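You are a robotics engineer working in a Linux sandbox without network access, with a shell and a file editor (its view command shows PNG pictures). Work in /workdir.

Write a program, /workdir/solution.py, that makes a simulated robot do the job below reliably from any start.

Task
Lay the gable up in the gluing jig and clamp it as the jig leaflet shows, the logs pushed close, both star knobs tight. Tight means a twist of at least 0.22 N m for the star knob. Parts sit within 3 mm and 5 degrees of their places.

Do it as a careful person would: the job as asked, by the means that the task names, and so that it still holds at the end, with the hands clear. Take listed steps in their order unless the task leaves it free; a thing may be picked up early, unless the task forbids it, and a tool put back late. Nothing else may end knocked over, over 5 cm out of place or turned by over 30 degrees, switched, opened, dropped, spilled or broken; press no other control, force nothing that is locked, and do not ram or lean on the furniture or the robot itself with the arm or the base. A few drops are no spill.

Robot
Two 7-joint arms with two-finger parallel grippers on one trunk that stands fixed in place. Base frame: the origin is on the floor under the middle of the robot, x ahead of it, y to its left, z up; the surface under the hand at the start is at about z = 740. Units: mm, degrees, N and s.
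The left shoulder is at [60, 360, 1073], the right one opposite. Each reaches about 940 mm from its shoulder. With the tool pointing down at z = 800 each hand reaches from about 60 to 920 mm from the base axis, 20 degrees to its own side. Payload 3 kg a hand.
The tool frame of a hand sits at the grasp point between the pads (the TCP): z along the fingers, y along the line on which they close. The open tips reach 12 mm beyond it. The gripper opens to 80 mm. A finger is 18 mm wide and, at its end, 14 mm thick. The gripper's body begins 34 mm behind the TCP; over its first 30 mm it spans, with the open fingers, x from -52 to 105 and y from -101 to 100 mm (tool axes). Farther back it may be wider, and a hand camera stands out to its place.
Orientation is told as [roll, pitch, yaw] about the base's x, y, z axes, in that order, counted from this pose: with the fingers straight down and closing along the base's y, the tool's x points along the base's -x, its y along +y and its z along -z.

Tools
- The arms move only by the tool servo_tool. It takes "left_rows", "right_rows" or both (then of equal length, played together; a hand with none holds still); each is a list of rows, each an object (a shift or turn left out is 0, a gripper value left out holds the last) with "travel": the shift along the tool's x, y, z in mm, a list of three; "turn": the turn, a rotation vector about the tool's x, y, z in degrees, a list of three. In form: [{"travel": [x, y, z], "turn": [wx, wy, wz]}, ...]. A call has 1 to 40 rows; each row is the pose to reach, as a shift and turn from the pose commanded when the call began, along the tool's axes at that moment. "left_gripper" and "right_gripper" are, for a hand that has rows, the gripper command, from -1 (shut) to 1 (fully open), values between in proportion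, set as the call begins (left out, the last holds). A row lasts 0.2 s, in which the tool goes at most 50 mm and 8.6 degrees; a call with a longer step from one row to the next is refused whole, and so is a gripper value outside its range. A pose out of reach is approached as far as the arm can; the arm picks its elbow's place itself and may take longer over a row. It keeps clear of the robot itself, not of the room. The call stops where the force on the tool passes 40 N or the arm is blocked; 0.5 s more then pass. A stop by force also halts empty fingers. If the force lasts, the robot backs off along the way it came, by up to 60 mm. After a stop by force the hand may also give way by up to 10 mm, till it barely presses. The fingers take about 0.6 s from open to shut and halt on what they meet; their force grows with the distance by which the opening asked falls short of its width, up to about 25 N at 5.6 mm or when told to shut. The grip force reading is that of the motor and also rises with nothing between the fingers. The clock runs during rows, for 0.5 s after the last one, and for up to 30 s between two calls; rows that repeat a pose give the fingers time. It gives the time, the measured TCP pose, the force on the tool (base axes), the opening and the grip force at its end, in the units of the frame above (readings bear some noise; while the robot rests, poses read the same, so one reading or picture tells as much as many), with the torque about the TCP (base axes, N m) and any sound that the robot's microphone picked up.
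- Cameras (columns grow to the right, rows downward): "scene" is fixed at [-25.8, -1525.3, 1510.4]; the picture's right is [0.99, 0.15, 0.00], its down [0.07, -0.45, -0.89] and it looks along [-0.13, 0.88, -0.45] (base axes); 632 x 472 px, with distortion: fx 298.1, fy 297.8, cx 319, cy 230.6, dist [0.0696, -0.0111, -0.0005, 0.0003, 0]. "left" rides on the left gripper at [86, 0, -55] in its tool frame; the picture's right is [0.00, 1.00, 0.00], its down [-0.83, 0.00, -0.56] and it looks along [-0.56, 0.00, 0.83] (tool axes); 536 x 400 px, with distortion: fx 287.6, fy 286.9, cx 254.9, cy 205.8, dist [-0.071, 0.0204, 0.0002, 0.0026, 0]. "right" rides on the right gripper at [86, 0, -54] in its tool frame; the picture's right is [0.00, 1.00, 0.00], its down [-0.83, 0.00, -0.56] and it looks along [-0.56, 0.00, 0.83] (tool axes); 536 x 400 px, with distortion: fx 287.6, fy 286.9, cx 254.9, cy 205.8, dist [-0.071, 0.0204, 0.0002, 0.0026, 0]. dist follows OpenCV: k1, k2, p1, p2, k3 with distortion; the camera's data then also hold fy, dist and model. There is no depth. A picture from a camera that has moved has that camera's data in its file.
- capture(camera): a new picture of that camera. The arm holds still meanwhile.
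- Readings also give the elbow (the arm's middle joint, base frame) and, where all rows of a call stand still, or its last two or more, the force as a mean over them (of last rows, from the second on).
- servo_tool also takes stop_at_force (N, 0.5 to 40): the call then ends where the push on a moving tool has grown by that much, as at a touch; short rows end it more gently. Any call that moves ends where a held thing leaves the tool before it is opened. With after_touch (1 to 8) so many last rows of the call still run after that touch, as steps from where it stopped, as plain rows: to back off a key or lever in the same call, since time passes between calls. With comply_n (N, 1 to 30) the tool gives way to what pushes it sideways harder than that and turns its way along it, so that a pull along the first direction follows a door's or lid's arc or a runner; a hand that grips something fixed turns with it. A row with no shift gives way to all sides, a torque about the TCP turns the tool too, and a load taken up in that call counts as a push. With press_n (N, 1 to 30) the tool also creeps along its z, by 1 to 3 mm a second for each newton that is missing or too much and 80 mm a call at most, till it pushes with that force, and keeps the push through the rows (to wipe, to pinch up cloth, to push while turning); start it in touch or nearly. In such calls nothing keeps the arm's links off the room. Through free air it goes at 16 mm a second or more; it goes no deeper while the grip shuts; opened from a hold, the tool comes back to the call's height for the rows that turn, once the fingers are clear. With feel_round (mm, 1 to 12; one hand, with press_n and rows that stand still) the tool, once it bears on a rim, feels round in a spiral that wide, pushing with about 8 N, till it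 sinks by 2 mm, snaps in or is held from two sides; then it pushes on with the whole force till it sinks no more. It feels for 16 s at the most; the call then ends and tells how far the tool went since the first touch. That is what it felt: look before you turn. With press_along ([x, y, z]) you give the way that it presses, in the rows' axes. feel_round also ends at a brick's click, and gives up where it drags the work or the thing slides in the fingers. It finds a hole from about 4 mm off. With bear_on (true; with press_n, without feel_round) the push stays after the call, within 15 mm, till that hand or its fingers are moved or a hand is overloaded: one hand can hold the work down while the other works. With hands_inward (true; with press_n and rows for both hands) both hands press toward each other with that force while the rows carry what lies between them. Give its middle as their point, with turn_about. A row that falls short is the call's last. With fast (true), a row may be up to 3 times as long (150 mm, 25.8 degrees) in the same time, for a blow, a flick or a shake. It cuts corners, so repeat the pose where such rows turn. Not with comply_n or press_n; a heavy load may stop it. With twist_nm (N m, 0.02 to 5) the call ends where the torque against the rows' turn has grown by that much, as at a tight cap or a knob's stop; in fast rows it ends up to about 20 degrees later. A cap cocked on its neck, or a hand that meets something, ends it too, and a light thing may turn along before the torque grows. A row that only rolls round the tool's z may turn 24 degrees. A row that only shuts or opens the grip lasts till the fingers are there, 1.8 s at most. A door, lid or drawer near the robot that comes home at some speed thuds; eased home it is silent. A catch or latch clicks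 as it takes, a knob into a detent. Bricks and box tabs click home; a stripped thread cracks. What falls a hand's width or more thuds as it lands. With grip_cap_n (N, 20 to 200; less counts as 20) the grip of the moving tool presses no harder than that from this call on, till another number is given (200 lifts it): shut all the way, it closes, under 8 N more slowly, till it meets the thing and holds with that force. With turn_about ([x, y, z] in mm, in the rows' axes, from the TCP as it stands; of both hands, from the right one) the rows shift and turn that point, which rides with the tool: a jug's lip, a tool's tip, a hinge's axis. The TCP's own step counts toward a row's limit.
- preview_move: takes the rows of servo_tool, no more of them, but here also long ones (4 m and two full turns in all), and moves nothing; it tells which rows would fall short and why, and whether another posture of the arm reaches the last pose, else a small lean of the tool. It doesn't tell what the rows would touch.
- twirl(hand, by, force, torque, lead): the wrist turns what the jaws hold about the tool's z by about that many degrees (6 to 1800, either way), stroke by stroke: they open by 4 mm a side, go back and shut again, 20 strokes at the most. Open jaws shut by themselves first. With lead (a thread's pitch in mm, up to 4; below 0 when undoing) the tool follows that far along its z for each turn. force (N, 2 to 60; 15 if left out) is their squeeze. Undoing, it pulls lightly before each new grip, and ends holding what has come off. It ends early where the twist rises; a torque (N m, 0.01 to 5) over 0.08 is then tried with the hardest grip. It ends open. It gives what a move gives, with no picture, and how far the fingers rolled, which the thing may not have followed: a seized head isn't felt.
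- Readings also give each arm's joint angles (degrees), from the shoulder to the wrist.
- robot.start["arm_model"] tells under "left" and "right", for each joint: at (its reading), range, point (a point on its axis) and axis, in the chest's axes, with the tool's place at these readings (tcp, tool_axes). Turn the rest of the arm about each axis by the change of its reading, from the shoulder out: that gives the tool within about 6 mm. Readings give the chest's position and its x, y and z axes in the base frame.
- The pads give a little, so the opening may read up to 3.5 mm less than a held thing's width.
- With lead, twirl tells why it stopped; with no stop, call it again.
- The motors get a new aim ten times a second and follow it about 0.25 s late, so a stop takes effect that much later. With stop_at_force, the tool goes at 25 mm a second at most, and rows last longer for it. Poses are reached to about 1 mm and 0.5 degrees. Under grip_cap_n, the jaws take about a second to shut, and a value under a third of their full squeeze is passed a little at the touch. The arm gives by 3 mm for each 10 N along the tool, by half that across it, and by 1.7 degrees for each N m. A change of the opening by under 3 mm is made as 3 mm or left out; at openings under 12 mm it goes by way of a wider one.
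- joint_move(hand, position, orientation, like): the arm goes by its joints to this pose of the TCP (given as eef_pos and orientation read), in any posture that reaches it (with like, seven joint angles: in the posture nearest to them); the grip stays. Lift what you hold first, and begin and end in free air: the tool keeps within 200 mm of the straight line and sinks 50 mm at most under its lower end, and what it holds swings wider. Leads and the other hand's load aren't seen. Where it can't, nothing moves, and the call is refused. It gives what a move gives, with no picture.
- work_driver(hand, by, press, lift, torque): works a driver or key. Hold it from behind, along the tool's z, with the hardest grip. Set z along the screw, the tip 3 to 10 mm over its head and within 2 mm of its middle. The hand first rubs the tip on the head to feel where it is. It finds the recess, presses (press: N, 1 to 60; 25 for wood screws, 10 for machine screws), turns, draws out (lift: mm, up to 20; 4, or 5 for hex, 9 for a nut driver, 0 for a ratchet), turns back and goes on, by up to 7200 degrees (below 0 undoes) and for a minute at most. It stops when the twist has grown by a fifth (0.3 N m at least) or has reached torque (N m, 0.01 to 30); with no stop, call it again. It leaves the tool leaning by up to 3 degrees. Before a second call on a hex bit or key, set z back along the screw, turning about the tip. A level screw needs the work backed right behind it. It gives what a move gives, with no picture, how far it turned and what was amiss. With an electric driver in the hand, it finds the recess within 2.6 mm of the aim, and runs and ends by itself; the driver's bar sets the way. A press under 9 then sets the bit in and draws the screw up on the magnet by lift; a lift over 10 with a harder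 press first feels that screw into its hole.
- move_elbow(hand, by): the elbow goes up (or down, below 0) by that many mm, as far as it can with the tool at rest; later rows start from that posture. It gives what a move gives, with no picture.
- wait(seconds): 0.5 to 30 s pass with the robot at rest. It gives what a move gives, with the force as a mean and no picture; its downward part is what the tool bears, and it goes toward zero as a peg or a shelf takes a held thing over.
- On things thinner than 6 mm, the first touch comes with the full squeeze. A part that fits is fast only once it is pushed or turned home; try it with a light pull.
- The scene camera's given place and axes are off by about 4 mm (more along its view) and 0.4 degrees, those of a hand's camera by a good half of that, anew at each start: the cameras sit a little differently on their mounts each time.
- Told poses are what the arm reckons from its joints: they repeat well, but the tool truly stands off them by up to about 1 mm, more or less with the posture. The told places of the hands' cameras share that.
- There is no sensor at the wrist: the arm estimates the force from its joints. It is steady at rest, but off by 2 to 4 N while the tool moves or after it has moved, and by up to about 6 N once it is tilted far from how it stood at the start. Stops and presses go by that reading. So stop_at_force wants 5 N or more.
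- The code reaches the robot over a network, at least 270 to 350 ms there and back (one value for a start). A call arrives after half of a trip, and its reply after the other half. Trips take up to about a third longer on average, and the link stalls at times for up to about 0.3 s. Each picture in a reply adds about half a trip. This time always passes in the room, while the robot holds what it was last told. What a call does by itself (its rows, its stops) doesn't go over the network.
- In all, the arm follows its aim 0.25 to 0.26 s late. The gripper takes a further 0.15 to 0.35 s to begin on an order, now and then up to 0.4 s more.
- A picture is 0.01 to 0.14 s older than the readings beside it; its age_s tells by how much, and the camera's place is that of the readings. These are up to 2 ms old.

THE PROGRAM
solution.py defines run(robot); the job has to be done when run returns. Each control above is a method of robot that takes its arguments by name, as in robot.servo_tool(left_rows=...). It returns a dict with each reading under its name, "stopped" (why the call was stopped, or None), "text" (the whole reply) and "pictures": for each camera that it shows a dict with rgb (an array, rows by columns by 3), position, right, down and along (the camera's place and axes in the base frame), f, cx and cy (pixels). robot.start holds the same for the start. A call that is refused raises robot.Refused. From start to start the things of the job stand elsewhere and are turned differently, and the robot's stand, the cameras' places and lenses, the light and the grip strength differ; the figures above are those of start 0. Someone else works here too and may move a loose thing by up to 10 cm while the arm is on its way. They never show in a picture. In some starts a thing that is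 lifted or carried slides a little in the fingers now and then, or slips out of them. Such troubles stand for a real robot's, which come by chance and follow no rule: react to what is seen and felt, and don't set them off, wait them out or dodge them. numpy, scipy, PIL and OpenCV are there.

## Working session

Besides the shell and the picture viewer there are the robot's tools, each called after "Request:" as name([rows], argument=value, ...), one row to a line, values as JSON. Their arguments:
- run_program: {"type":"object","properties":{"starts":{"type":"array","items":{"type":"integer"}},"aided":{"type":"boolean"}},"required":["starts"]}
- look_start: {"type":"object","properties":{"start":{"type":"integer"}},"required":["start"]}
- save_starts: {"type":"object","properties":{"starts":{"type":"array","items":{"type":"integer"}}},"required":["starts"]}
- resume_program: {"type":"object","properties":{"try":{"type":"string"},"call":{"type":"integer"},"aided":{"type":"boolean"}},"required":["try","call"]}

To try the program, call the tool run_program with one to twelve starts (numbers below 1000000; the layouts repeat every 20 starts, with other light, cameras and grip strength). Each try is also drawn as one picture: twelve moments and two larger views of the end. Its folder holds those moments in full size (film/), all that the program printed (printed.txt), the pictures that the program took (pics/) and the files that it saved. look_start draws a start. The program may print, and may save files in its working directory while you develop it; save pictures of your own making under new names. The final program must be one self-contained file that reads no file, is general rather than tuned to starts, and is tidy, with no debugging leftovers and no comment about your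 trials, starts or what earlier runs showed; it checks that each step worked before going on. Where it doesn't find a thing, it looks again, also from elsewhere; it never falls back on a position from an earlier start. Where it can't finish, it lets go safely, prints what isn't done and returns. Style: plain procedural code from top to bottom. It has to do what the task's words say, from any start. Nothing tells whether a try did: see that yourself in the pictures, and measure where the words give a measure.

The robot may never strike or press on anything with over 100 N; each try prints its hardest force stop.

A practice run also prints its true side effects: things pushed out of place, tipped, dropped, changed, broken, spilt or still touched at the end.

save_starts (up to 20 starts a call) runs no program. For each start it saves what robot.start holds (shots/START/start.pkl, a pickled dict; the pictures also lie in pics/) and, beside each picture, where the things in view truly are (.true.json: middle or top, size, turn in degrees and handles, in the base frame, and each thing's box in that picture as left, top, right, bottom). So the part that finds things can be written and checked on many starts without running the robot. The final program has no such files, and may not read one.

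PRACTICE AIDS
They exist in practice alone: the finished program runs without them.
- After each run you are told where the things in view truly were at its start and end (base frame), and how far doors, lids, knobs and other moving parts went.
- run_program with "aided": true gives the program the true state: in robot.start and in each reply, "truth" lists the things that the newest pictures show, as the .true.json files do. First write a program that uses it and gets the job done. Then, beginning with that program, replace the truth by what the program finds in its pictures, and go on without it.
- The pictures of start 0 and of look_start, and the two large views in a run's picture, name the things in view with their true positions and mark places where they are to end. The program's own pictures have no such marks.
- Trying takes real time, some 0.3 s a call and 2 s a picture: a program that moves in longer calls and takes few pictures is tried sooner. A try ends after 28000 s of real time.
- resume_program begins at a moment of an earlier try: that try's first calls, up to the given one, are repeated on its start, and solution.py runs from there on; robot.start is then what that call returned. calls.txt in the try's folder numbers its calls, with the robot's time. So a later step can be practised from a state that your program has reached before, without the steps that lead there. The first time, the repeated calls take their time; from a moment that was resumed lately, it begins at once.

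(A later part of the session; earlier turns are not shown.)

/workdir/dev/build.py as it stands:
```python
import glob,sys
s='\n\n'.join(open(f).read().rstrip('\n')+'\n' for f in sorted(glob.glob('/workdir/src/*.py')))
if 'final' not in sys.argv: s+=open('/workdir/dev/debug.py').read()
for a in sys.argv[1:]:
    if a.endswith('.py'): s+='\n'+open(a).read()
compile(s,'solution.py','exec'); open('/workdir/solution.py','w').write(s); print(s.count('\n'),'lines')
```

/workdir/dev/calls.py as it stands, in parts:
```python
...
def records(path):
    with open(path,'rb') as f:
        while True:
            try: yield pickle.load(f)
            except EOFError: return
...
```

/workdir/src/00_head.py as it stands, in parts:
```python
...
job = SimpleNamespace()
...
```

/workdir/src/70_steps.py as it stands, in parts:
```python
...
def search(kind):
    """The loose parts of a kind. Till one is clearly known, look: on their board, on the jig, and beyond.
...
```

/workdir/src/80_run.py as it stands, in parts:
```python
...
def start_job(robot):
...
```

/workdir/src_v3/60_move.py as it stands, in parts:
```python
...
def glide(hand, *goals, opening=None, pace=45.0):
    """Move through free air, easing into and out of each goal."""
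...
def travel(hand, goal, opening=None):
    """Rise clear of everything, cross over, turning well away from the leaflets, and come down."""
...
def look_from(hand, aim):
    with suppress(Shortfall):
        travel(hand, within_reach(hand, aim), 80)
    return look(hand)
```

View /tmp/a.png

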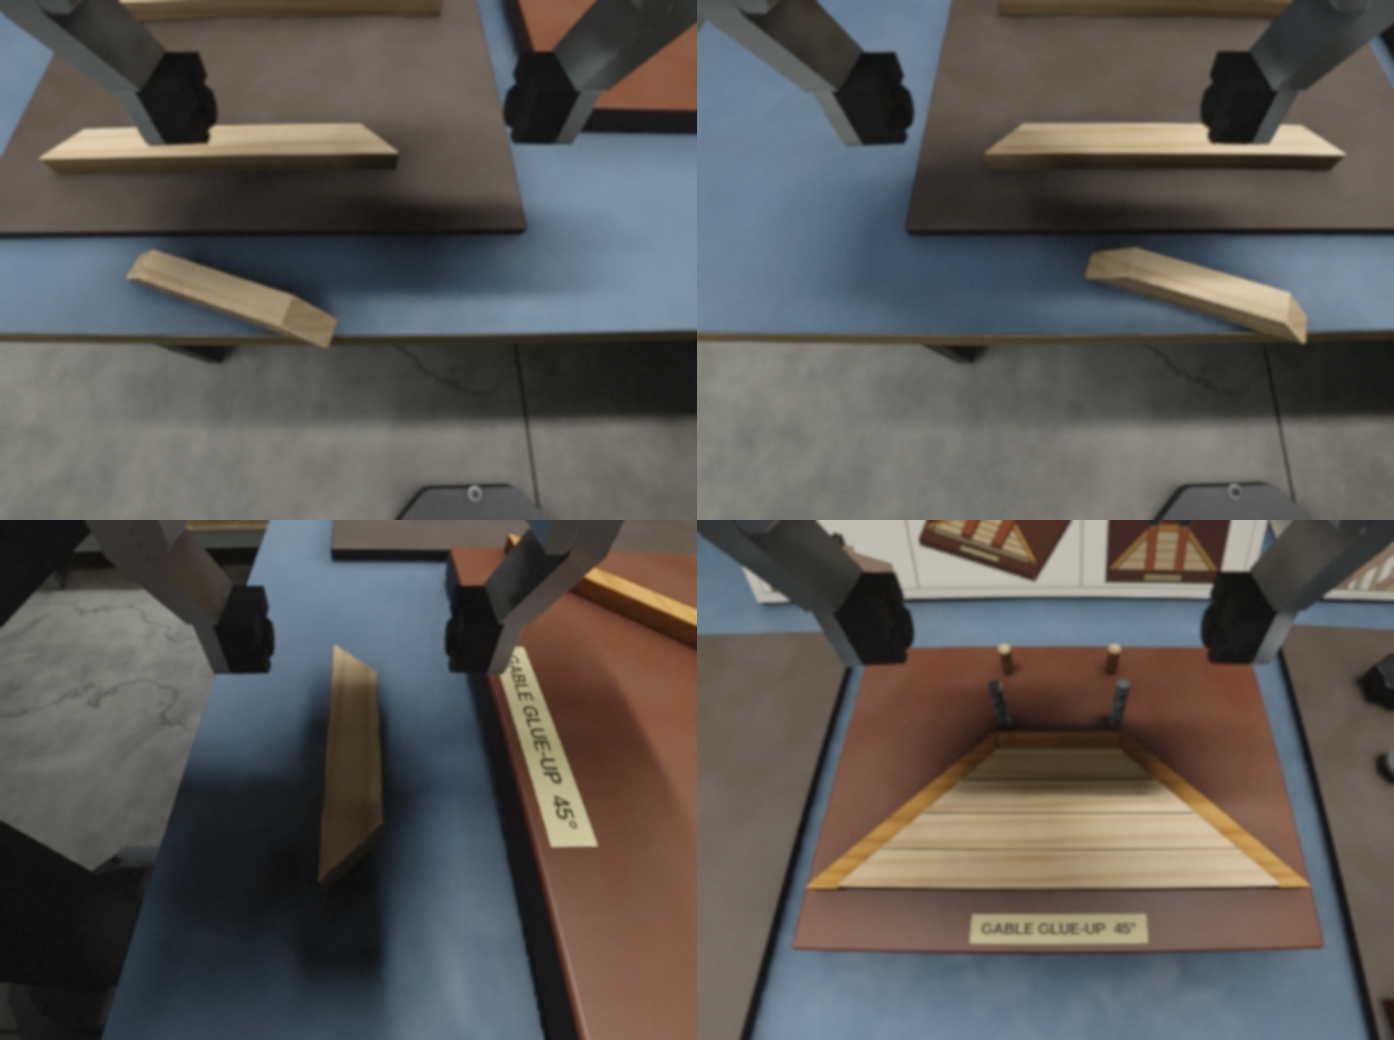

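```bash
cd /workdir && export OMP_NUM_THREADS=1 OPENBLAS_NUM_THREADS=1 && cat dev/calls.py | head -40; python dev/calls.py runs/027_start235 76-82 | cut -c1-330; grep -E "#(7[3-9]|80) " runs/027_start235/trace.txt | grep -v "  fit" | cut -c1-200;  python dev/calls.py runs/027_start236 192-203 | cut -c1-330; grep -E "#(18[5-9]|19.|20.) " runs/027_start236/trace.txt | grep -v "  fit" | cut -c1-200
```

```text
import pickle,sys
import numpy as np
def records(path):
    with open(path,'rb') as f:
        while True:
            try: yield pickle.load(f)
            except EOFError: return
if __name__=='__main__':
    want=set()
    for a in sys.argv[2:]:
        if '-' in a: lo,hi=a.split('-'); want|=set(range(int(lo),int(hi)+1))
        else: want.add(int(a))
    for i,r in enumerate(records(sys.argv[1]+'/calls.pkl')):
        if i in want:
            n,kw,rep=r
            h=kw.get('hand') or kw.get('camera') or ('left' if 'left_rows' in kw else 'right')
            rows=kw.get(h+'_rows')
            print('#%d'%i,n,h,{k:v for k,v in kw.items() if 'rows' not in k}, (len(rows),np.round(rows[-1]['travel'],1).tolist(),np.round(rows[-1]['turn'],1).tolist()) if rows else '')
            other='right' if h=='left' else 'left'
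            print('   ',' | '.join(l for l in rep['text'].split('\n') if not l.startswith((other,'chest','truth')) and 'moment' not in l)[:900])
        if i>max(want): break
#76 servo_tool right {'right_gripper': 0.23750000000000004} (40, [18.9, -89.4, 29.1], [-8.5, -7.6, 95.4])
    t: 186.2 | right_eef_pos: [305.2, 168.9, 828.5] | right_orientation: [0.2, 0.1, -95.8] | right_contact_force: [-0.3, -1.5, 3.9] | right_gripper_width: 49.9 | right_gripper_force: 0.1 | right_joint angles: [-97.9, -28.7, 163.4, 119.8, 14.3, 33.1, -208.7] | right_elbow: [114.0, -144.1, 1312.1] | right joints allow a turn about
#77 servo_tool right {} (1, [0.1, 0.1, 16.3], [0.0, -0.0, -0.0])
    t: 187.4 | right_eef_pos: [305.5, 170.0, 813.0] | right_orientation: [0.7, 0.0, -95.8] | right_contact_force: [-0.1, -2.4, 4.3] | right_gripper_width: 49.9 | right_gripper_force: 0.0 | right_joint angles: [-97.8, -30.9, 163.6, 119.3, 14.8, 31.5, -208.8] | right_elbow: [113.9, -134.9, 1303.8] | right joints allow a turn about
#78 capture right {'camera': 'right'} 
    taken
#79 servo_tool right {'right_gripper': -0.16249999999999998} (3, [-0.1, 0.0, 22.1], [0.1, -0.0, -0.0])
    t: 189.8 | right_eef_pos: [304.0, 170.0, 791.6] | right_orientation: [1.1, -0.5, -96.4] | right_contact_force: [-0.9, -2.2, 4.0] | right_gripper_width: 33.9 | right_gripper_force: 0.0 | right_joint angles: [-97.6, -33.8, 163.9, 118.5, 15.5, 29.9, -208.3] | right_elbow: [115.1, -123.9, 1292.0] | right joints allow a turn abou
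#80 servo_tool right {'stop_at_force': 7.0} (11, [-0.1, 0.3, 26.2], [0.2, 0.1, -0.1])
    t: 191.1 | right_eef_pos: [304.2, 169.8, 789.3] | right_orientation: [1.1, -0.5, -96.4] | right_contact_force: [-0.5, -2.4, 4.7] | right_gripper_width: 33.9 | right_gripper_force: 0.2 | right_joint angles: [-97.7, -34.0, 164.0, 118.4, 15.7, 29.7, -208.4] | right_elbow: [115.2, -123.0, 1289.9] | right hand out of reach, appro
#81 servo_tool right {'right_gripper': 0.047499999999999876} (1, [0.0, 0.0, 0.0], [-0.0, 0.0, -0.0])
    t: 192.3 | right_eef_pos: [304.1, 169.9, 789.3] | right_orientation: [1.1, -0.5, -96.4] | right_contact_force: [-0.5, -2.5, 4.7] | right_mean force: [-0.43, -2.43, 4.8] | right_gripper_width: 41.9 | right_gripper_force: 0.3 | right_joint angles: [-97.7, -34.0, 164.0, 118.4, 15.7, 29.7, -208.4] | right_elbow: [115.2, -123.0, 
#82 servo_tool right {} (3, [-0.2, 0.4, -22.0], [0.0, 0.0, -0.0])
    t: 193.8 | right_eef_pos: [304.3, 170.4, 811.7] | right_orientation: [1.1, -0.5, -96.4] | right_contact_force: [-0.3, -2.1, 1.4] | right_gripper_width: 41.9 | right_gripper_force: 0.0 | right_joint angles: [-96.6, -31.2, 162.7, 119.0, 14.6, 31.9, -207.8] | right_elbow: [111.1, -132.9, 1302.1] | right joints allow a turn abou
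 175 #75 closer lower log [308.6, 194.2, 756.4, -0.1, -0.0, 84.4] 0.53 [([309.0, 194.0, 756.0], 84.0, 0)]
 175 #75 grasp lower log right [306.1, 169.3, 764.4, 0.1, 0.0, 264.4] open 33.5 cost 4.24 
 187 #78 grasp lower log right [306.1, 169.3, 764.4, 0.1, 0.0, 264.3] open 33.5 cost 4.24 
 190 #80    SHORT ['right hand out of reach, approached as far as the arm can: row 2 (row 2: joint 3, 7 at its end (1 is at the shoulder); short by 4.0 mm and 2.0 degrees)']
 191 #80 MISHAP in take the right arm did not get there
#192 servo_tool right {'press_n': 8, 'feel_round': 2.5, 'press_along': [0.0069812602979615525, 0.0017452858334771775, 0.9999741076557991]} (3, [0.0, 0.0, 0.0], [0.0, -0.0, 0.0])
    t: 459.9 | right_eef_pos: [674.6, 3.7, 788.0] | right_orientation: [0.2, -0.7, -0.8] | right_contact_force: [8.4, 0.9, 4.4] | right_mean force: [-1.34, -0.56, 6.58] | right_gripper_width: 21.0 | right_gripper_force: 34.8 | right_joint angles: [21.2, 51.2, 11.6, 85.0, -13.2, 44.5, 38.7] | right_elbow: [331.0, -236.9, 1208.1] 
#193 servo_tool right {'stop_at_force': 7.0} (1, [-0.0, 0.0, -0.5], [0.2, 0.3, -0.8])
    t: 460.9 | right_eef_pos: [674.6, 3.3, 788.0] | right_orientation: [-0.3, -0.7, 0.4] | right_contact_force: [6.1, -0.7, 5.3] | right_gripper_width: 21.0 | right_gripper_force: 34.6 | right_joint angles: [21.2, 51.3, 11.6, 84.8, -13.7, 44.9, 37.9] | right_elbow: [331.0, -236.9, 1208.1] | right joints allow a turn about the to
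#194 capture right {'camera': 'right'} 
    taken
#195 servo_tool right {'right_gripper': -0.25} (1, [0.0, 0.0, 0.0], [0.0, -0.0, -0.0])
    t: 463.6 | right_eef_pos: [674.7, 3.3, 788.1] | right_orientation: [-0.2, -0.7, 0.4] | right_contact_force: [-1.4, 0.5, -0.4] | right_mean force: [-1.47, 0.4, -0.32] | right_gripper_width: 30.0 | right_gripper_force: 0.1 | right_joint angles: [21.2, 51.3, 11.6, 84.8, -13.7, 44.8, 37.9] | right_elbow: [331.0, -236.9, 1208.1] 
#196 servo_tool right {} (3, [-0.2, -0.0, -22.0], [-0.0, 0.0, -0.0])
    t: 465.0 | right_eef_pos: [669.9, 3.9, 805.0] | right_orientation: [-0.4, 0.1, 0.8] | right_contact_force: [-3.1, 1.0, -0.6] | right_gripper_width: 30.0 | right_gripper_force: 0.1 | right_joint angles: [20.9, 49.2, 12.2, 85.7, -13.1, 46.8, 37.3] | right_elbow: [326.1, -239.1, 1218.9] | right joints allow a turn about the too
#197 servo_tool right {'right_gripper': -0.050000000000000044} (1, [0.0, -0.0, 0.0], [0.0, -0.0, 0.0])
    t: 466.4 | right_eef_pos: [670.0, 4.0, 805.1] | right_orientation: [-0.4, 0.1, 0.8] | right_contact_force: [-3.2, 1.0, -0.8] | right_mean force: [-3.1, 1.01, -0.69] | right_gripper_width: 38.0 | right_gripper_force: 0.1 | right_joint angles: [20.9, 49.2, 12.2, 85.7, -13.1, 46.8, 37.3] | right_elbow: [326.1, -239.1, 1218.9] |
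#198 servo_tool right {} (3, [0.0, -0.2, -22.0], [0.0, 0.0, -0.0])
    t: 467.9 | right_eef_pos: [670.1, 3.9, 827.0] | right_orientation: [-0.4, 0.1, 0.8] | right_contact_force: [-2.2, 0.3, -1.1] | right_gripper_width: 38.0 | right_gripper_force: 0.0 | right_joint angles: [20.7, 46.9, 12.6, 86.3, -12.6, 48.5, 37.1] | right_elbow: [321.0, -242.0, 1230.1] | right joints allow a turn about the too
#199 servo_tool right {} (8, [0.5, -1.9, -273.0], [0.0, 0.0, -0.0])
    t: 470.4 | right_eef_pos: [669.9, 4.2, 1100.3] | right_orientation: [-0.3, 0.1, 0.8] | right_contact_force: [-2.3, 0.7, -1.0] | right_gripper_width: 38.0 | right_gripper_force: 0.1 | right_joint angles: [20.5, 31.0, 14.8, 71.3, -7.9, 78.9, 34.0] | right_elbow: [269.0, -259.8, 1303.1] | right joints allow a turn about the too
#200 joint_move right {'hand': 'right', 'position': [380.0, -760.0, 1100.0], 'orientation': [0.0, 0.0, -20.0], 'like': [5.8, -13.7, 6.9, 142.4, 2.1, 51.2, 11.1]} 
    t: 472.8 | right_eef_pos: [378.3, -760.9, 1099.9] | right_orientation: [0.1, -0.3, -19.9] | right_contact_force: [-1.7, -0.1, -0.6] | right_gripper_width: 38.0 | right_gripper_force: 0.0 | right_joint angles: [-21.9, -8.5, -28.4, 122.8, -4.2, 64.5, -28.3] | right_elbow: [67.9, -405.9, 1395.9]
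#201 servo_tool right {'right_gripper': 1.0} (21, [42.3, 763.2, 200.9], [1.8, 10.2, -19.8])
    t: 478.3 | right_eef_pos: [601.3, -28.4, 899.3] | right_orientation: [-0.2, 10.4, -0.2] | right_contact_force: [-3.1, -1.0, -0.3] | right_gripper_width: 80.0 | right_gripper_force: 0.0 | right_joint angles: [20.2, 31.6, 11.6, 99.1, -1.1, 58.9, 31.3] | right_elbow: [273.8, -263.9, 1300.2] | right joints allow a turn about the
#202 capture right {'camera': 'right'} 
    taken
#203 servo_tool right {'right_gripper': 1.0} (4, [0.6, -2.4, -0.0], [-0.0, -0.1, -0.0])
    t: 480.4 | right_eef_pos: [600.5, -31.3, 899.0] | right_orientation: [-0.1, 10.4, -0.2] | right_contact_force: [-3.2, -1.0, 0.6] | right_gripper_width: 80.0 | right_gripper_force: 0.0 | right_joint angles: [19.9, 31.2, 11.5, 99.7, -1.0, 58.6, 31.1] | right_elbow: [273.1, -264.9, 1301.0] | right joints allow a turn about the 
 430 #187 TOOK bar [47.2, 0.0, 7.6, 180.0, -0.3, 180.0] w 21.0
 435 #189 held [47.3, 0.2, 7.7, 180.0, -0.4, 180.0] world [627.4, 6.4, 836.7, -0.1, -0.0, -0.1] [([628.0, 5.0, 837.0], 0.0, 0), ([552.0, -439.0, 755.0], 107.0, 0)]
 435 #189   jig [619.4, -28.9, 760.4, -0.1, -0.0, 0.1] [([620.0, -30.0, 771.0], -90.0, 0)]
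 437 #191    stop servo_tool [675.5, 5.8, 796.1] F [-2.4, 0.6, -0.3] w 21.0 stopped in row 21 (right hand): the force on the tool changed by as much as was asked; the commanded pose now  []
 461 #194 held [47.4, 0.3, 6.4, 180.0, -0.8, -180.0] world [627.3, 3.3, 781.1, -0.3, 0.1, 0.4] [([628.0, 2.0, 782.0], 0.0, 0), ([552.0, -439.0, 755.0], 107.0, 0)]
 461 #194 thread True [674.6, 3.3, 788.0, -0.3, -0.7, 0.4] [674.8, 5.9, 788.5, -0.0, -0.4, 0.0]
 465 #196 MISHAP in put the right arm did not get there
 473 #200 UNWOUND [-21.9, -8.5, -28.4, 122.8, -4.2, 64.5, -28.3]
 478 #202   jig [619.1, -31.2, 760.7, -0.1, -0.0, -0.2] [([620.0, -32.0, 771.0], -90.0, 0)]
 478 #202 CHECK bar [0.3, -0.4, 0.0] 0.52 0.6
 480 #204   jig [618.9, -31.2, 760.6, -0.1, -0.0, -0.2] [([620.0, -32.0, 771.0], -90.0, 0)]
 480 #204 CHECK bar [0.3, -0.5, 0.0] 0.55 0.58
 480 #204 CHECK eaves log [0.3, -0.0, -0.0] -0.02 0.67
```

```bash
cd /workdir && python dev/calls.py runs/027_start240 139-147 | cut -c1-330; grep -E "#(13[0-9]|14.) " runs/027_start240/trace.txt | grep -v "  fit" | cut -c1-200
```

```text
#139 servo_tool right {'right_gripper': -0.22249999999999992} (3, [1.1, -0.2, 20.1], [-0.1, -0.7, 0.3])
    t: 328.0 | right_eef_pos: [427.8, -256.5, 786.9] | right_orientation: [-23.0, -3.5, 40.3] | right_contact_force: [-0.7, 1.7, -2.5] | right_gripper_width: 30.8 | right_gripper_force: 0.0 | right_joint angles: [-18.9, 16.8, 31.4, 152.2, -94.1, 26.8, 61.6] | right_elbow: [224.0, -371.0, 1354.9] | right joints allow a turn about
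#140 servo_tool right {'stop_at_force': 7.0} (10, [1.7, -0.1, 23.9], [0.0, -0.0, 0.0])
    t: 330.8 | right_eef_pos: [433.8, -264.4, 765.3] | right_orientation: [-23.0, -3.5, 40.3] | right_contact_force: [-0.4, 0.7, -0.9] | right_gripper_width: 30.8 | right_gripper_force: 0.1 | right_joint angles: [-18.7, 21.9, 29.4, 149.6, -100.1, 28.4, 65.3] | right_elbow: [248.0, -381.2, 1339.0] | right joints allow a turn abou
#141 servo_tool right {'right_gripper': -1.0} (1, [-0.0, 0.0, 0.0], [-0.0, -0.0, 0.0])
    t: 332.6 | right_eef_pos: [433.8, -264.4, 765.3] | right_orientation: [-23.0, -3.5, 40.3] | right_contact_force: [-0.1, 0.8, -1.2] | right_mean force: [-0.27, 0.83, -1.01] | right_gripper_width: 24.3 | right_gripper_force: 30.4 | right_joint angles: [-18.7, 21.9, 29.4, 149.6, -100.1, 28.4, 65.3] | right_elbow: [248.0, -381.2
#142 servo_tool right {} (4, [-1.6, 0.0, -22.9], [0.0, 0.0, -0.0])
    t: 334.2 | right_eef_pos: [428.0, -257.1, 786.0] | right_orientation: [-23.0, -3.5, 40.2] | right_contact_force: [-2.1, 1.5, -2.4] | right_gripper_width: 24.3 | right_gripper_force: 30.2 | right_joint angles: [-18.7, 17.0, 31.1, 152.1, -94.3, 26.8, 61.8] | right_elbow: [225.1, -370.8, 1354.9] | right joints allow a turn abou
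#143 servo_tool right {} (21, [-363.6, -8.7, -35.9], [-33.6, 39.4, 79.8])
    t: 339.2 | right_eef_pos: [699.6, -18.9, 845.1] | right_orientation: [0.1, 23.9, -44.9] | right_contact_force: [0.1, 0.1, -2.6] | right_gripper_width: 24.3 | right_gripper_force: 29.9 | right_joint angles: [-0.6, 59.5, 36.1, 70.9, -9.4, 65.5, 71.9] | right_elbow: [367.2, -315.0, 1175.8] | right joints allow a turn about the 
#144 capture right {'camera': 'right'} 
    taken
#145 servo_tool right {} (23, [7.7, 3.1, 3.4], [54.2, -0.4, -123.4])
    t: 342.8 | right_eef_pos: [695.4, -17.2, 846.8] | right_orientation: [-0.3, 23.7, 7.3] | right_contact_force: [0.1, 0.7, -3.2] | right_gripper_width: 24.3 | right_gripper_force: 29.7 | right_joint angles: [18.3, 78.2, 30.7, 25.7, -21.2, 101.4, 24.1] | right_elbow: [353.9, -217.9, 1068.3] | right hand out of reach, approached
#146 servo_tool right {} (4, [10.0, -0.1, -22.9], [0.0, 0.0, 0.0])
    t: 344.4 | right_eef_pos: [695.4, -17.5, 871.6] | right_orientation: [-0.3, 23.6, 7.2] | right_contact_force: [-1.0, -1.2, -2.7] | right_gripper_width: 24.3 | right_gripper_force: 30.5 | right_joint angles: [18.3, 75.6, 29.6, 26.6, -19.6, 102.8, 24.3] | right_elbow: [355.1, -219.9, 1082.0] | right joints allow a turn about t
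#147 servo_tool right {} (7, [162.1, -30.6, -178.0], [-0.0, -0.0, -0.0])
    t: 346.7 | right_eef_pos: [623.2, -57.4, 1100.2] | right_orientation: [-0.3, 23.8, 7.2] | right_contact_force: [0.4, -1.1, -1.2] | right_gripper_width: 24.3 | right_gripper_force: 29.6 | right_joint angles: [5.1, 37.9, 33.2, 62.7, -9.0, 105.9, 28.1] | right_elbow: [303.0, -293.0, 1280.0] | right joints allow a turn about the
 314 #132   jig [620.0, 19.0, 761.1, -0.1, -0.0, -0.1] [([620.0, 20.0, 771.0], -90.0, 0)]
 314 #132 CHECK spacer [1.1, -0.2, 0.0] -0.0 0.79
 314 #132 CHECK eaves log [0.2, -0.1, -0.0] 0.01 0.72
 321 #136 closer spacer [436.3, -266.5, 754.2, -1.2, 35.1, 179.3] 0.78 [([696.0, 55.0, 768.0], -13.0, 0), ([436.0, -265.0, 753.0], 2.0, 35)]
 321 #136 grasp spacer right [433.9, -264.3, 764.7, -23.3, -2.9, 40.3] open 31.1 cost 10.07 
 326 #138 grasp spacer right [433.9, -264.3, 764.7, -23.2, -3.6, 40.3] open 31.1 cost 10.07 
 334 #142 TOOK spacer [0.1, 0.0, 11.4, 162.4, -16.8, 47.6] w 24.3
 339 #144 held [-0.0, -0.5, 12.0, 163.0, -16.2, 47.4] world [695.8, -15.9, 834.1, 0.3, -0.5, 90.1] [([696.0, 55.0, 768.0], -13.0, 0), ([696.0, -15.0, 834.0], -91.0, 0)]
 339 #144   jig [620.2, 19.4, 760.9, -0.1, -0.0, -0.3] [([620.0, 20.0, 771.0], -90.0, 0)]
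 339 #145    SHORT ['right hand out of reach, approached as far as the arm can: row 10 (row 10: the arm is stretched; short by 2.0 mm and 4.0 degrees)']
 343 #145 MISHAP in put the right arm did not get there
 350 #148 UNWOUND [-7.6, -9.8, -41.8, 122.5, -7.0, 65.0, -25.9]
```

```bash
cd /workdir && grep -h "twirl" runs/027_start23[0-3]/trace.txt | cut -c1-420 | head -12; grep -h "CHECK knob" runs/027_*/trace.txt | cut -c1-100 | awk '{print $5,$6,$7,$8,$9}' | uniq | tr '\n' ';'
```

```text
 492 #227    stop twirl [653.8, 54.8, 816.9] F [-1.2, -0.6, 0.6] w 54.8  ['fingers rolled: 1010.0']
 558 #228    stop twirl [653.9, 54.6, 814.2] F [0.3, -1.3, -0.4] w 54.8  ['fingers rolled: 900.0']
 623 #229    stop twirl [653.2, 54.6, 812.9] F [0.3, -1.7, -0.8] w 54.8 the twist at the wrist rose to the torque asked for ['fingers rolled: 260.0']
 685 #244    stop twirl [653.2, -15.9, 819.3] F [-0.6, -1.7, 0.8] w 52.8  ['fingers rolled: 1020.0']
 754 #245    stop twirl [653.1, -16.3, 816.6] F [0.8, -1.5, 0.4] w 53.8  ['fingers rolled: 900.0']
 818 #246    stop twirl [653.0, -16.1, 815.9] F [0.4, -1.1, 0.2] w 53.8 the twist at the wrist rose to the torque asked for ['fingers rolled: 235.0']
 482 #221    stop twirl [604.7, 4.9, 816.1] F [-0.6, 0.0, 0.3] w 54.7  ['fingers rolled: 1020.0']
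 550 #222    stop twirl [604.4, 4.3, 812.8] F [-0.2, 0.0, -0.1] w 54.7  ['fingers rolled: 900.0']
 616 #223    stop twirl [603.9, 5.0, 811.5] F [-0.7, 0.4, -1.5] w 54.7 the twist at the wrist rose to the torque asked for ['fingers rolled: 274.0']
 688 #240    stop twirl [604.3, -65.1, 817.2] F [0.3, 0.0, -0.6] w 53.8  ['fingers rolled: 1030.0']
 754 #241    stop twirl [604.1, -64.4, 814.2] F [0.5, 0.3, -0.2] w 53.8  ['fingers rolled: 900.0']
 819 #242    stop twirl [603.8, -65.3, 813.7] F [-0.2, 1.3, -0.4] w 53.8 the twist at the wrist rose to the torque asked for ['fingers rolled: 241.0']
[-0.1, 0.2, -1.0] 0.0 0.5;[0.0, 0.1, 0.7] 0.0 0.52;[0.1, -0.2, 0.5] -0.0 0.63;[0.0, -0.1, 0.5] 0.0 0.6;[-0.0, 0.1, -0.7] 0.0 0.58;[0.0, -0.0, 0.6] -0.0 0.52;[-0.0, 0.0, -0.6] 0.0 0.58;[-0.1, -0.3, -0.5] 0.0 0.54;[-0.0, 0.1, 0.7] 0.0 0.6;[-0.0, -0.0, -0.5] -0.0 0.52;[0.0, -0.0, 0.2] 0.0 0.51;[0.0, 0.1, 0.3] 0.0 0.41;[0.0, -0.1, 0.8] 0.0 0.5;[-0.1, -0.2, -1.0] 0.0 0.47;[-0.1, 0.2, -0.9] 0.0 0.47;[-0.0, -0.2, -1.4] 0.0 0.44;[-0.0, 0.1, -1.1] -0.0 0.64;[-0.1, -0.2, -0.9] -0.0 0.55;[-0.0, 0.1, -1.2] 0.0 0.48;[-0.0, -0.1, -1.5] -0.0 0.49;[0.1, -0.1, 0.6] 0.0 0.67;[-0.1, -0.2, -0.4] 0.0 0.59;[-0.0, 0.1, -1.1] -0.0 0.61;[-0.1, -0.2, -1.1] 0.0 0.54;
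```

```bash
cd /workdir && cat > /tmp/t.py <<'EOF'
import sys; sys.path.insert(0,'dev')
from calls import records
k=0
for i,r in enumerate(records('runs/027_start231/calls.pkl')):
    if i and r[0]=='twirl':
        print(i,r[1]); print('\n'.join(l[:400] for l in r[2]['text'].split('\n') if not l.startswith(('left','chest','truth','right_joint','right joints','right_elbow')))); print(r[2]['stopped']); k+=1
        if k==2: break
EOF
python /tmp/t.py
```

```text
221 {'hand': 'right', 'by': 1440, 'torque': 0.3, 'lead': 1.25}
t: 549.5
right_eef_pos: [604.7, 4.9, 816.1]
right_orientation: [-0.6, 0.4, -90.1]
right_contact_force: [-0.6, 0.0, 0.3]
right_mean force: [-0.69, 0.17, 0.33]
right_moment: [0.01, -0.07, 0.02]
right_gripper_width: 54.7
right_gripper_force: 0.1
fingers rolled: 1020.0
strokes: 7
None
222 {'hand': 'right', 'by': 1440, 'torque': 0.3, 'lead': 1.25}
t: 615.7
right_eef_pos: [604.4, 4.3, 812.8]
right_orientation: [-0.1, 0.5, -90.8]
right_contact_force: [-0.2, 0.0, -0.1]
right_mean force: [-0.45, -0.07, -0.36]
right_moment: [-0.03, -0.11, -0.05]
right_gripper_width: 54.7
right_gripper_force: 0.1
fingers rolled: 900.0
strokes: 6
None
```

```bash
cd /workdir && cat > solution.py <<'EOF'
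def run(robot):
    def knob():
        r=robot.capture(camera='right')
        return [(t['centre'],t['yaw']) for t in r['truth'] if 'knob' in t['name'] and t['centre'][2]>790]
    print(knob())
    for T in (0.22,0.3,0.4,0.55,0.8):
        r=robot.twirl(hand='right',by=200,torque=T,lead=1.25)
        print(T,r['stopped'],[l for l in r['text'].split('\n') if l.startswith(('fingers','strokes','sound','heard'))],knob())
EOF
```

```text
(no output)
```

Request:
resume_program(try="027_start231", call=223, aided=true)

```text
start 231: the program ran to its end; ended at 769 s after 11 calls; force stops 0; side effects: none; picture: runs/028_start231/film.png
truly, at the start (base frame, mm): eaves mitered log middle [575.0, 271.0, 756.0], turned -90.0 degrees; lower mitered log middle [446.0, 381.0, 756.0], turned -70.0 degrees; upper mitered log middle [640.0, 263.0, 756.0], turned -90.0 degrees; peak mitered log middle [401.0, 199.0, 756.0], turned 166.0 degrees; heel spacer middle [625.0, -436.0, 756.0], turned -58.0 degrees; clamping bar middle [384.0, -328.0, 746.0], turned 93.0 degrees; thick washer middle [570.0, -245.0, 758.0], turned -90.0 degrees; heel spacer middle [545.0, -477.0, 756.0], turned 150.0 degrees; clamping bar middle [500.0, -315.0, 755.0], turned -90.0 degrees; thick washer middle [570.0, -315.0, 758.0], turned -90.0 degrees; star knob middle [643.0, -372.0, 759.0], turned -177.0 degrees; star knob middle [447.0, -340.0, 759.0], turned -99.0 degrees; gable stock board middle [550.0, 275.0, 744.0], turned -90.0 degrees; clamp board middle [550.0, -335.0, 751.0], turned -90.0 degrees; jig leaflet middle [818.0, 15.0, 873.0], turned -89.0 degrees; gluing jig middle [570.0, -30.0, 771.0], turned -90.0 degrees
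truly, at the end (base frame, mm): eaves mitered log middle [510.0, -30.0, 768.0], turned -90.0 degrees; lower mitered log middle [529.0, -30.0, 768.0], turned -90.0 degrees; upper mitered log middle [549.0, -30.0, 768.0], turned -90.0 degrees; peak mitered log middle [568.0, -30.0, 768.0], turned -90.0 degrees; heel spacer middle [645.0, 6.0, 768.0], turned -15.0 degrees; clamping bar middle [578.0, -64.0, 781.0], turned 0.0 degrees; thick washer middle [604.0, -65.0, 789.0], turned -75.0 degrees; heel spacer middle [645.0, -65.0, 768.0], turned -164.0 degrees; clamping bar middle [577.0, 6.0, 781.0], turned 0.0 degrees; thick washer middle [603.0, 6.0, 789.0], turned -52.0 degrees; star knob middle [603.0, 5.0, 801.0], turned 141.0 degrees; star knob middle [447.0, -340.0, 759.0], turned -99.0 degrees; gluing jig middle [569.0, -30.0, 771.0], turned -90.0 degrees; jig leaflet middle [818.0, 15.0, 873.0], turned -89.0 degrees; gable stock board middle [550.0, 275.0, 744.0], turned -90.0 degrees; clamp board middle [550.0, -335.0, 751.0], turned -90.0 degrees
[([604.0, 5.0, 801.0], 174.0)]
0.22 the twist at the wrist rose to the torque asked for ['fingers rolled: 0.0', 'strokes: 2'] [([604.0, 5.0, 801.0], 174.0)]
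0.3 the twist at the wrist rose to the torque asked for ['fingers rolled: 1.0', 'strokes: 2'] [([604.0, 5.0, 801.0], 167.0)]
0.4 the twist at the wrist rose to the torque asked for ['fingers rolled: 1.0', 'strokes: 2'] [([604.0, 5.0, 801.0], 165.0)]
0.55 None ['fingers rolled: 200.0', 'strokes: 5'] [([603.0, 5.0, 801.0], 162.0)]
0.8 it turns too hard, or the strokes slip, at about 0.66 N m ['fingers rolled: 117.0', 'strokes: 5'] [([603.0, 5.0, 801.0], 141.0)]
```

```bash
cd /workdir && python dev/build.py && cat > dev/t_jig.py <<'EOF'
import sys,re,glob,numpy as np
for run in sorted(sum([glob.glob('runs/%s*'%p) for p in sys.argv[1:]],[])):
    j0=None; out=[]; last=None
    for l in open(run+'/trace.txt'):
        m=re.search(r'  jig (\[.*?\])',l)
        if m:
            j=np.array(eval(m[1]))[[0,1,5]]
            if j0 is None: j0=j
        m=re.search(r'CHECK (\w+)',l)
        if m and j0 is not None:
            n=l.split('#')[1].split()[0]
            if n!=last: out.append('%s %+.1f %+.1f %+.1f'%(m[1][:2],*(j-j0)))
            last=n
    print(run[5:],' | '.join(out[3:]))
EOF
python dev/t_jig.py 027
```

```text
1620 lines
027_start230 ea -0.2 -0.1 +0.1 | sp +0.1 -1.5 +0.0 | sp +0.2 -1.2 -0.1 | ba -0.1 -1.0 +0.0 | ba +1.3 -1.3 +0.0 | wa +0.2 -1.4 -0.1 | wa +0.2 -1.5 -0.1 | kn +0.8 -1.6 +0.0 | kn -0.8 -1.8 -0.2
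027_start231 ea -0.5 +0.0 +0.0 | sp -0.2 -0.1 -0.0 | sp +0.7 -0.2 -0.0 | ba +0.4 -0.1 +0.1 | ba +0.9 -0.4 -0.0 | wa +1.1 -0.5 -0.0 | wa -0.1 -0.4 -0.0 | kn -0.4 -0.3 +0.0 | kn -0.3 -0.4 -0.0
027_start232 ea -0.4 +0.1 +0.0 | sp -0.1 +0.7 +0.1 | sp +0.6 +0.3 +0.1 | ba -0.4 +0.2 +0.1 | ba +0.4 +0.8 +0.3 | wa +0.6 +0.9 +0.2 | wa +0.9 +0.6 +0.1 | kn -0.3 -0.2 +0.1 | kn -1.7 -0.3 +0.0
027_start233 ea -1.0 -0.4 +0.0 | sp -0.7 +0.2 +0.0 | sp -0.7 +0.0 +0.0 | ba -0.7 -0.1 +0.0 | ba -0.4 +0.1 +0.0 | wa +0.8 +0.2 +0.0 | wa +0.0 +0.2 +0.2 | kn +0.4 +0.6 +0.3 | kn -0.9 +0.5 +0.0
027_start234 ea -0.1 +0.2 +0.1 | sp -0.9 -0.5 +0.2 | sp -0.2 -0.2 +0.1 | ba -1.0 -1.1 -0.1 | ba -1.2 -0.8 -0.1 | wa -0.9 -1.1 -0.1 | wa -0.9 -0.9 -0.1 | kn -2.2 -1.7 +0.0 | kn -0.6 -2.0 -0.2
027_start235 ea +1.0 +0.2 +0.1 | sp -0.2 +1.1 +0.1 | sp -0.4 +0.6 +0.1 | ba +0.1 +1.0 +0.4 | ba -0.6 +0.6 +0.1 | wa +0.7 +0.8 +0.1 | wa -0.6 +0.8 +0.1 | kn -0.5 +0.3 +0.1 | kn -1.0 +0.0 -0.2
027_start236 ea +1.8 -1.2 +0.0 | sp -0.5 +0.2 +0.1 | sp -0.3 +0.2 +0.1 | ba -0.5 -2.1 -0.2 | ba -0.7 -2.1 -0.2 | ba -0.6 -2.2 -0.3 | wa +0.3 -2.1 -0.3 | wa -0.5 -2.1 -0.2 | kn -0.7 -2.2 -0.2 | kn -0.2 -2.8 -0.5
027_start237 ea -0.7 -0.1 +0.0 | sp -1.0 -0.3 -0.1 | sp -0.7 -0.1 -0.1 | sp -0.3 -0.2 -0.1 | ba -1.1 -0.1 -0.1 | ba -1.1 -0.2 -0.1 | wa -1.1 -0.1 -0.1 | wa +0.3 -0.3 -0.1 | kn +0.0 +0.1 -0.1 | kn -0.1 -0.3 -0.2
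027_start238 ea -0.3 -0.3 +0.1 | sp -0.5 +0.1 +0.0 | sp -0.1 +0.2 -0.0 | ba -0.6 +0.0 +0.0 | ba -1.0 +0.1 +0.0 | wa -0.8 +0.2 +0.1 | wa +0.0 +0.0 -0.1 | kn -0.1 +0.4 +0.1 | kn -0.3 -0.3 -0.1
027_start239 ea -0.4 -0.5 -0.5 | sp +1.3 +0.2 -0.4 | sp +0.6 +0.1 -0.4 | ba +0.8 +0.2 -0.3 | ba +0.6 +0.1 -0.4 | wa +0.7 +0.5 -0.2 | wa +0.5 +0.0 -0.4 | kn +0.0 -1.6 -0.3 | kn -1.8 -1.9 -0.5
027_start240 ea +0.3 +0.4 +0.0 | sp -0.2 -0.8 -0.1 | sp -0.2 -0.8 -0.2 | sp +0.0 +0.3 +0.1 | ba -0.2 -2.7 -0.2 | ba -0.6 -3.8 -0.7 | wa -1.2 -4.4 -0.9 | wa -1.3 -4.3 -0.9 | kn -1.2 -4.2 -0.9 | kn -0.5 -4.5 -1.1
027_start241 ea -0.5 +0.1 +0.0 | sp -1.0 +0.3 -0.1 | sp -1.0 +0.1 +0.0 | ba -1.0 +0.3 -0.1 | ba -0.7 -0.4 -0.3 | wa -2.0 -0.4 -0.3 | wa -1.8 -0.6 -0.4 | kn -0.9 -0.3 -0.2 | kn -1.8 -0.9 -0.6
```

```bash
cd /workdir && cat > /tmp/x_push.py <<'EOF'
def run(robot):
    start_job(robot); job.hand='right'
    h='right'; J=np.array([570.,-30.])
    travel(h,np.r_[J[0]-125,J[1],800,0,0,90],0)
    glide(h,np.r_[J[0]-125,J[1],760,0,0,90],pace=10)
    glide(h,np.r_[J[0]-88,J[1],760,0,0,90],pace=3)
    glide(h,np.r_[J[0]-110,J[1],760,0,0,90],pace=10)
    look_from(h,[J[0],J[1],920,0,10,0])
EOF
python dev/build.py final /tmp/x_push.py
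```

```text
1570 lines
```

Request:
run_program(starts=[231], aided=true)

```text
start 231: the program ran to its end; ended at 17 s after 6 calls; force stops 0; side effects: none; picture: runs/029_start231/film.png
truly, at the start (base frame, mm): eaves mitered log middle [575.0, 271.0, 756.0], turned -90.0 degrees; lower mitered log middle [446.0, 381.0, 756.0], turned -70.0 degrees; upper mitered log middle [640.0, 263.0, 756.0], turned -90.0 degrees; peak mitered log middle [401.0, 199.0, 756.0], turned 166.0 degrees; heel spacer middle [625.0, -436.0, 756.0], turned -58.0 degrees; clamping bar middle [384.0, -328.0, 746.0], turned 93.0 degrees; thick washer middle [570.0, -245.0, 758.0], turned -90.0 degrees; heel spacer middle [545.0, -477.0, 756.0], turned 150.0 degrees; clamping bar middle [500.0, -315.0, 755.0], turned -90.0 degrees; thick washer middle [570.0, -315.0, 758.0], turned -90.0 degrees; star knob middle [643.0, -372.0, 759.0], turned -177.0 degrees; star knob middle [447.0, -340.0, 759.0], turned -99.0 degrees; gable stock board middle [550.0, 275.0, 744.0], turned -90.0 degrees; clamp board middle [550.0, -335.0, 751.0], turned -90.0 degrees; jig leaflet middle [818.0, 15.0, 873.0], turned -89.0 degrees; gluing jig middle [570.0, -30.0, 771.0], turned -90.0 degrees
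truly, at the end (base frame, mm): eaves mitered log middle [575.0, 271.0, 756.0], turned -90.0 degrees; lower mitered log middle [446.0, 381.0, 756.0], turned -70.0 degrees; upper mitered log middle [640.0, 263.0, 756.0], turned -90.0 degrees; peak mitered log middle [401.0, 199.0, 756.0], turned 166.0 degrees; heel spacer middle [625.0, -436.0, 756.0], turned -58.0 degrees; clamping bar middle [384.0, -328.0, 746.0], turned 93.0 degrees; thick washer middle [570.0, -245.0, 758.0], turned -90.0 degrees; heel spacer middle [545.0, -477.0, 756.0], turned 150.0 degrees; clamping bar middle [500.0, -315.0, 755.0], turned -90.0 degrees; star knob middle [643.0, -372.0, 759.0], turned -177.0 degrees; star knob middle [447.0, -340.0, 759.0], turned -99.0 degrees; gluing jig middle [591.0, -29.0, 771.0], turned -90.0 degrees; jig leaflet middle [818.0, 15.0, 873.0], turned -89.0 degrees; gable stock board middle [550.0, 275.0, 744.0], turned -90.0 degrees; clamp board middle [550.0, -335.0, 751.0], turned -90.0 degrees; doll blanket middle [844.0, 425.0, 761.0], its own corners [[813.0, 425.0, 741.0], [821.0, 327.0, 742.0], [859.0, 358.0, 753.0], [948.0, 543.0, 750.0]], 29% lying open
```

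View /workdir/runs/029_start231/film.png

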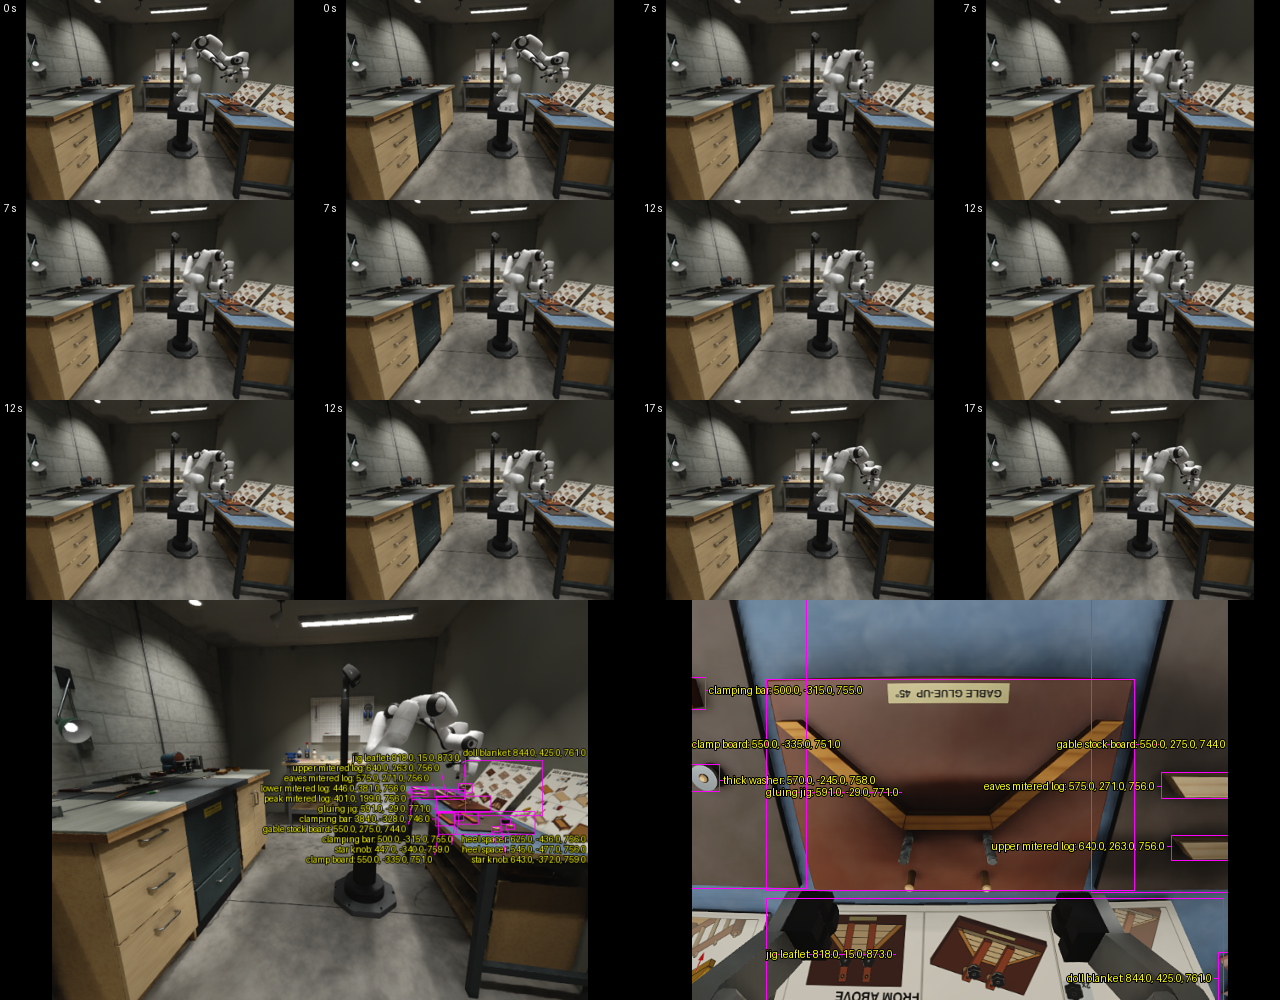

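```bash
cd /workdir && grep -h "stop twirl" runs/*/trace.txt | sed -E 's/.* w [0-9.]+ //; s/\[.*//' | sort | uniq -c | sort -rn | head; grep -h "stop twirl" runs/0[12]*/trace.txt | grep "torque asked" | sed -E 's/.*rolled: //; s/[^0-9.]//g' | sort -n | tr '\n' ' ' | cut -c1-900
```

```text
    154  
     75 the twist at the wrist rose to the torque asked for 
      1 the grip shut on nothing 
135.0 135.0 135.0 184.0 224.0 224.0 224.0 225.0 225.0 234.0 234.0 234.0 234.0 234.0 234.0 234.0 234.0 234.0 234.0 235.0 235.0 235.0 235.0 235.0 235.0 235.0 235.0 235.0 235.0 235.0 235.0 235.0 235.0 235.0 240.0 240.0 241.0 241.0 245.0 246.0 255.0 260.0 260.0 260.0 260.0 260.0 260.0 260.0 260.0 260.0 260.0 260.0 260.0 260.0 260.0 260.0 260.0 260.0 261.0 261.0 274.0 275.0 276.0 276.0 287.0 364.0 364.0 
```

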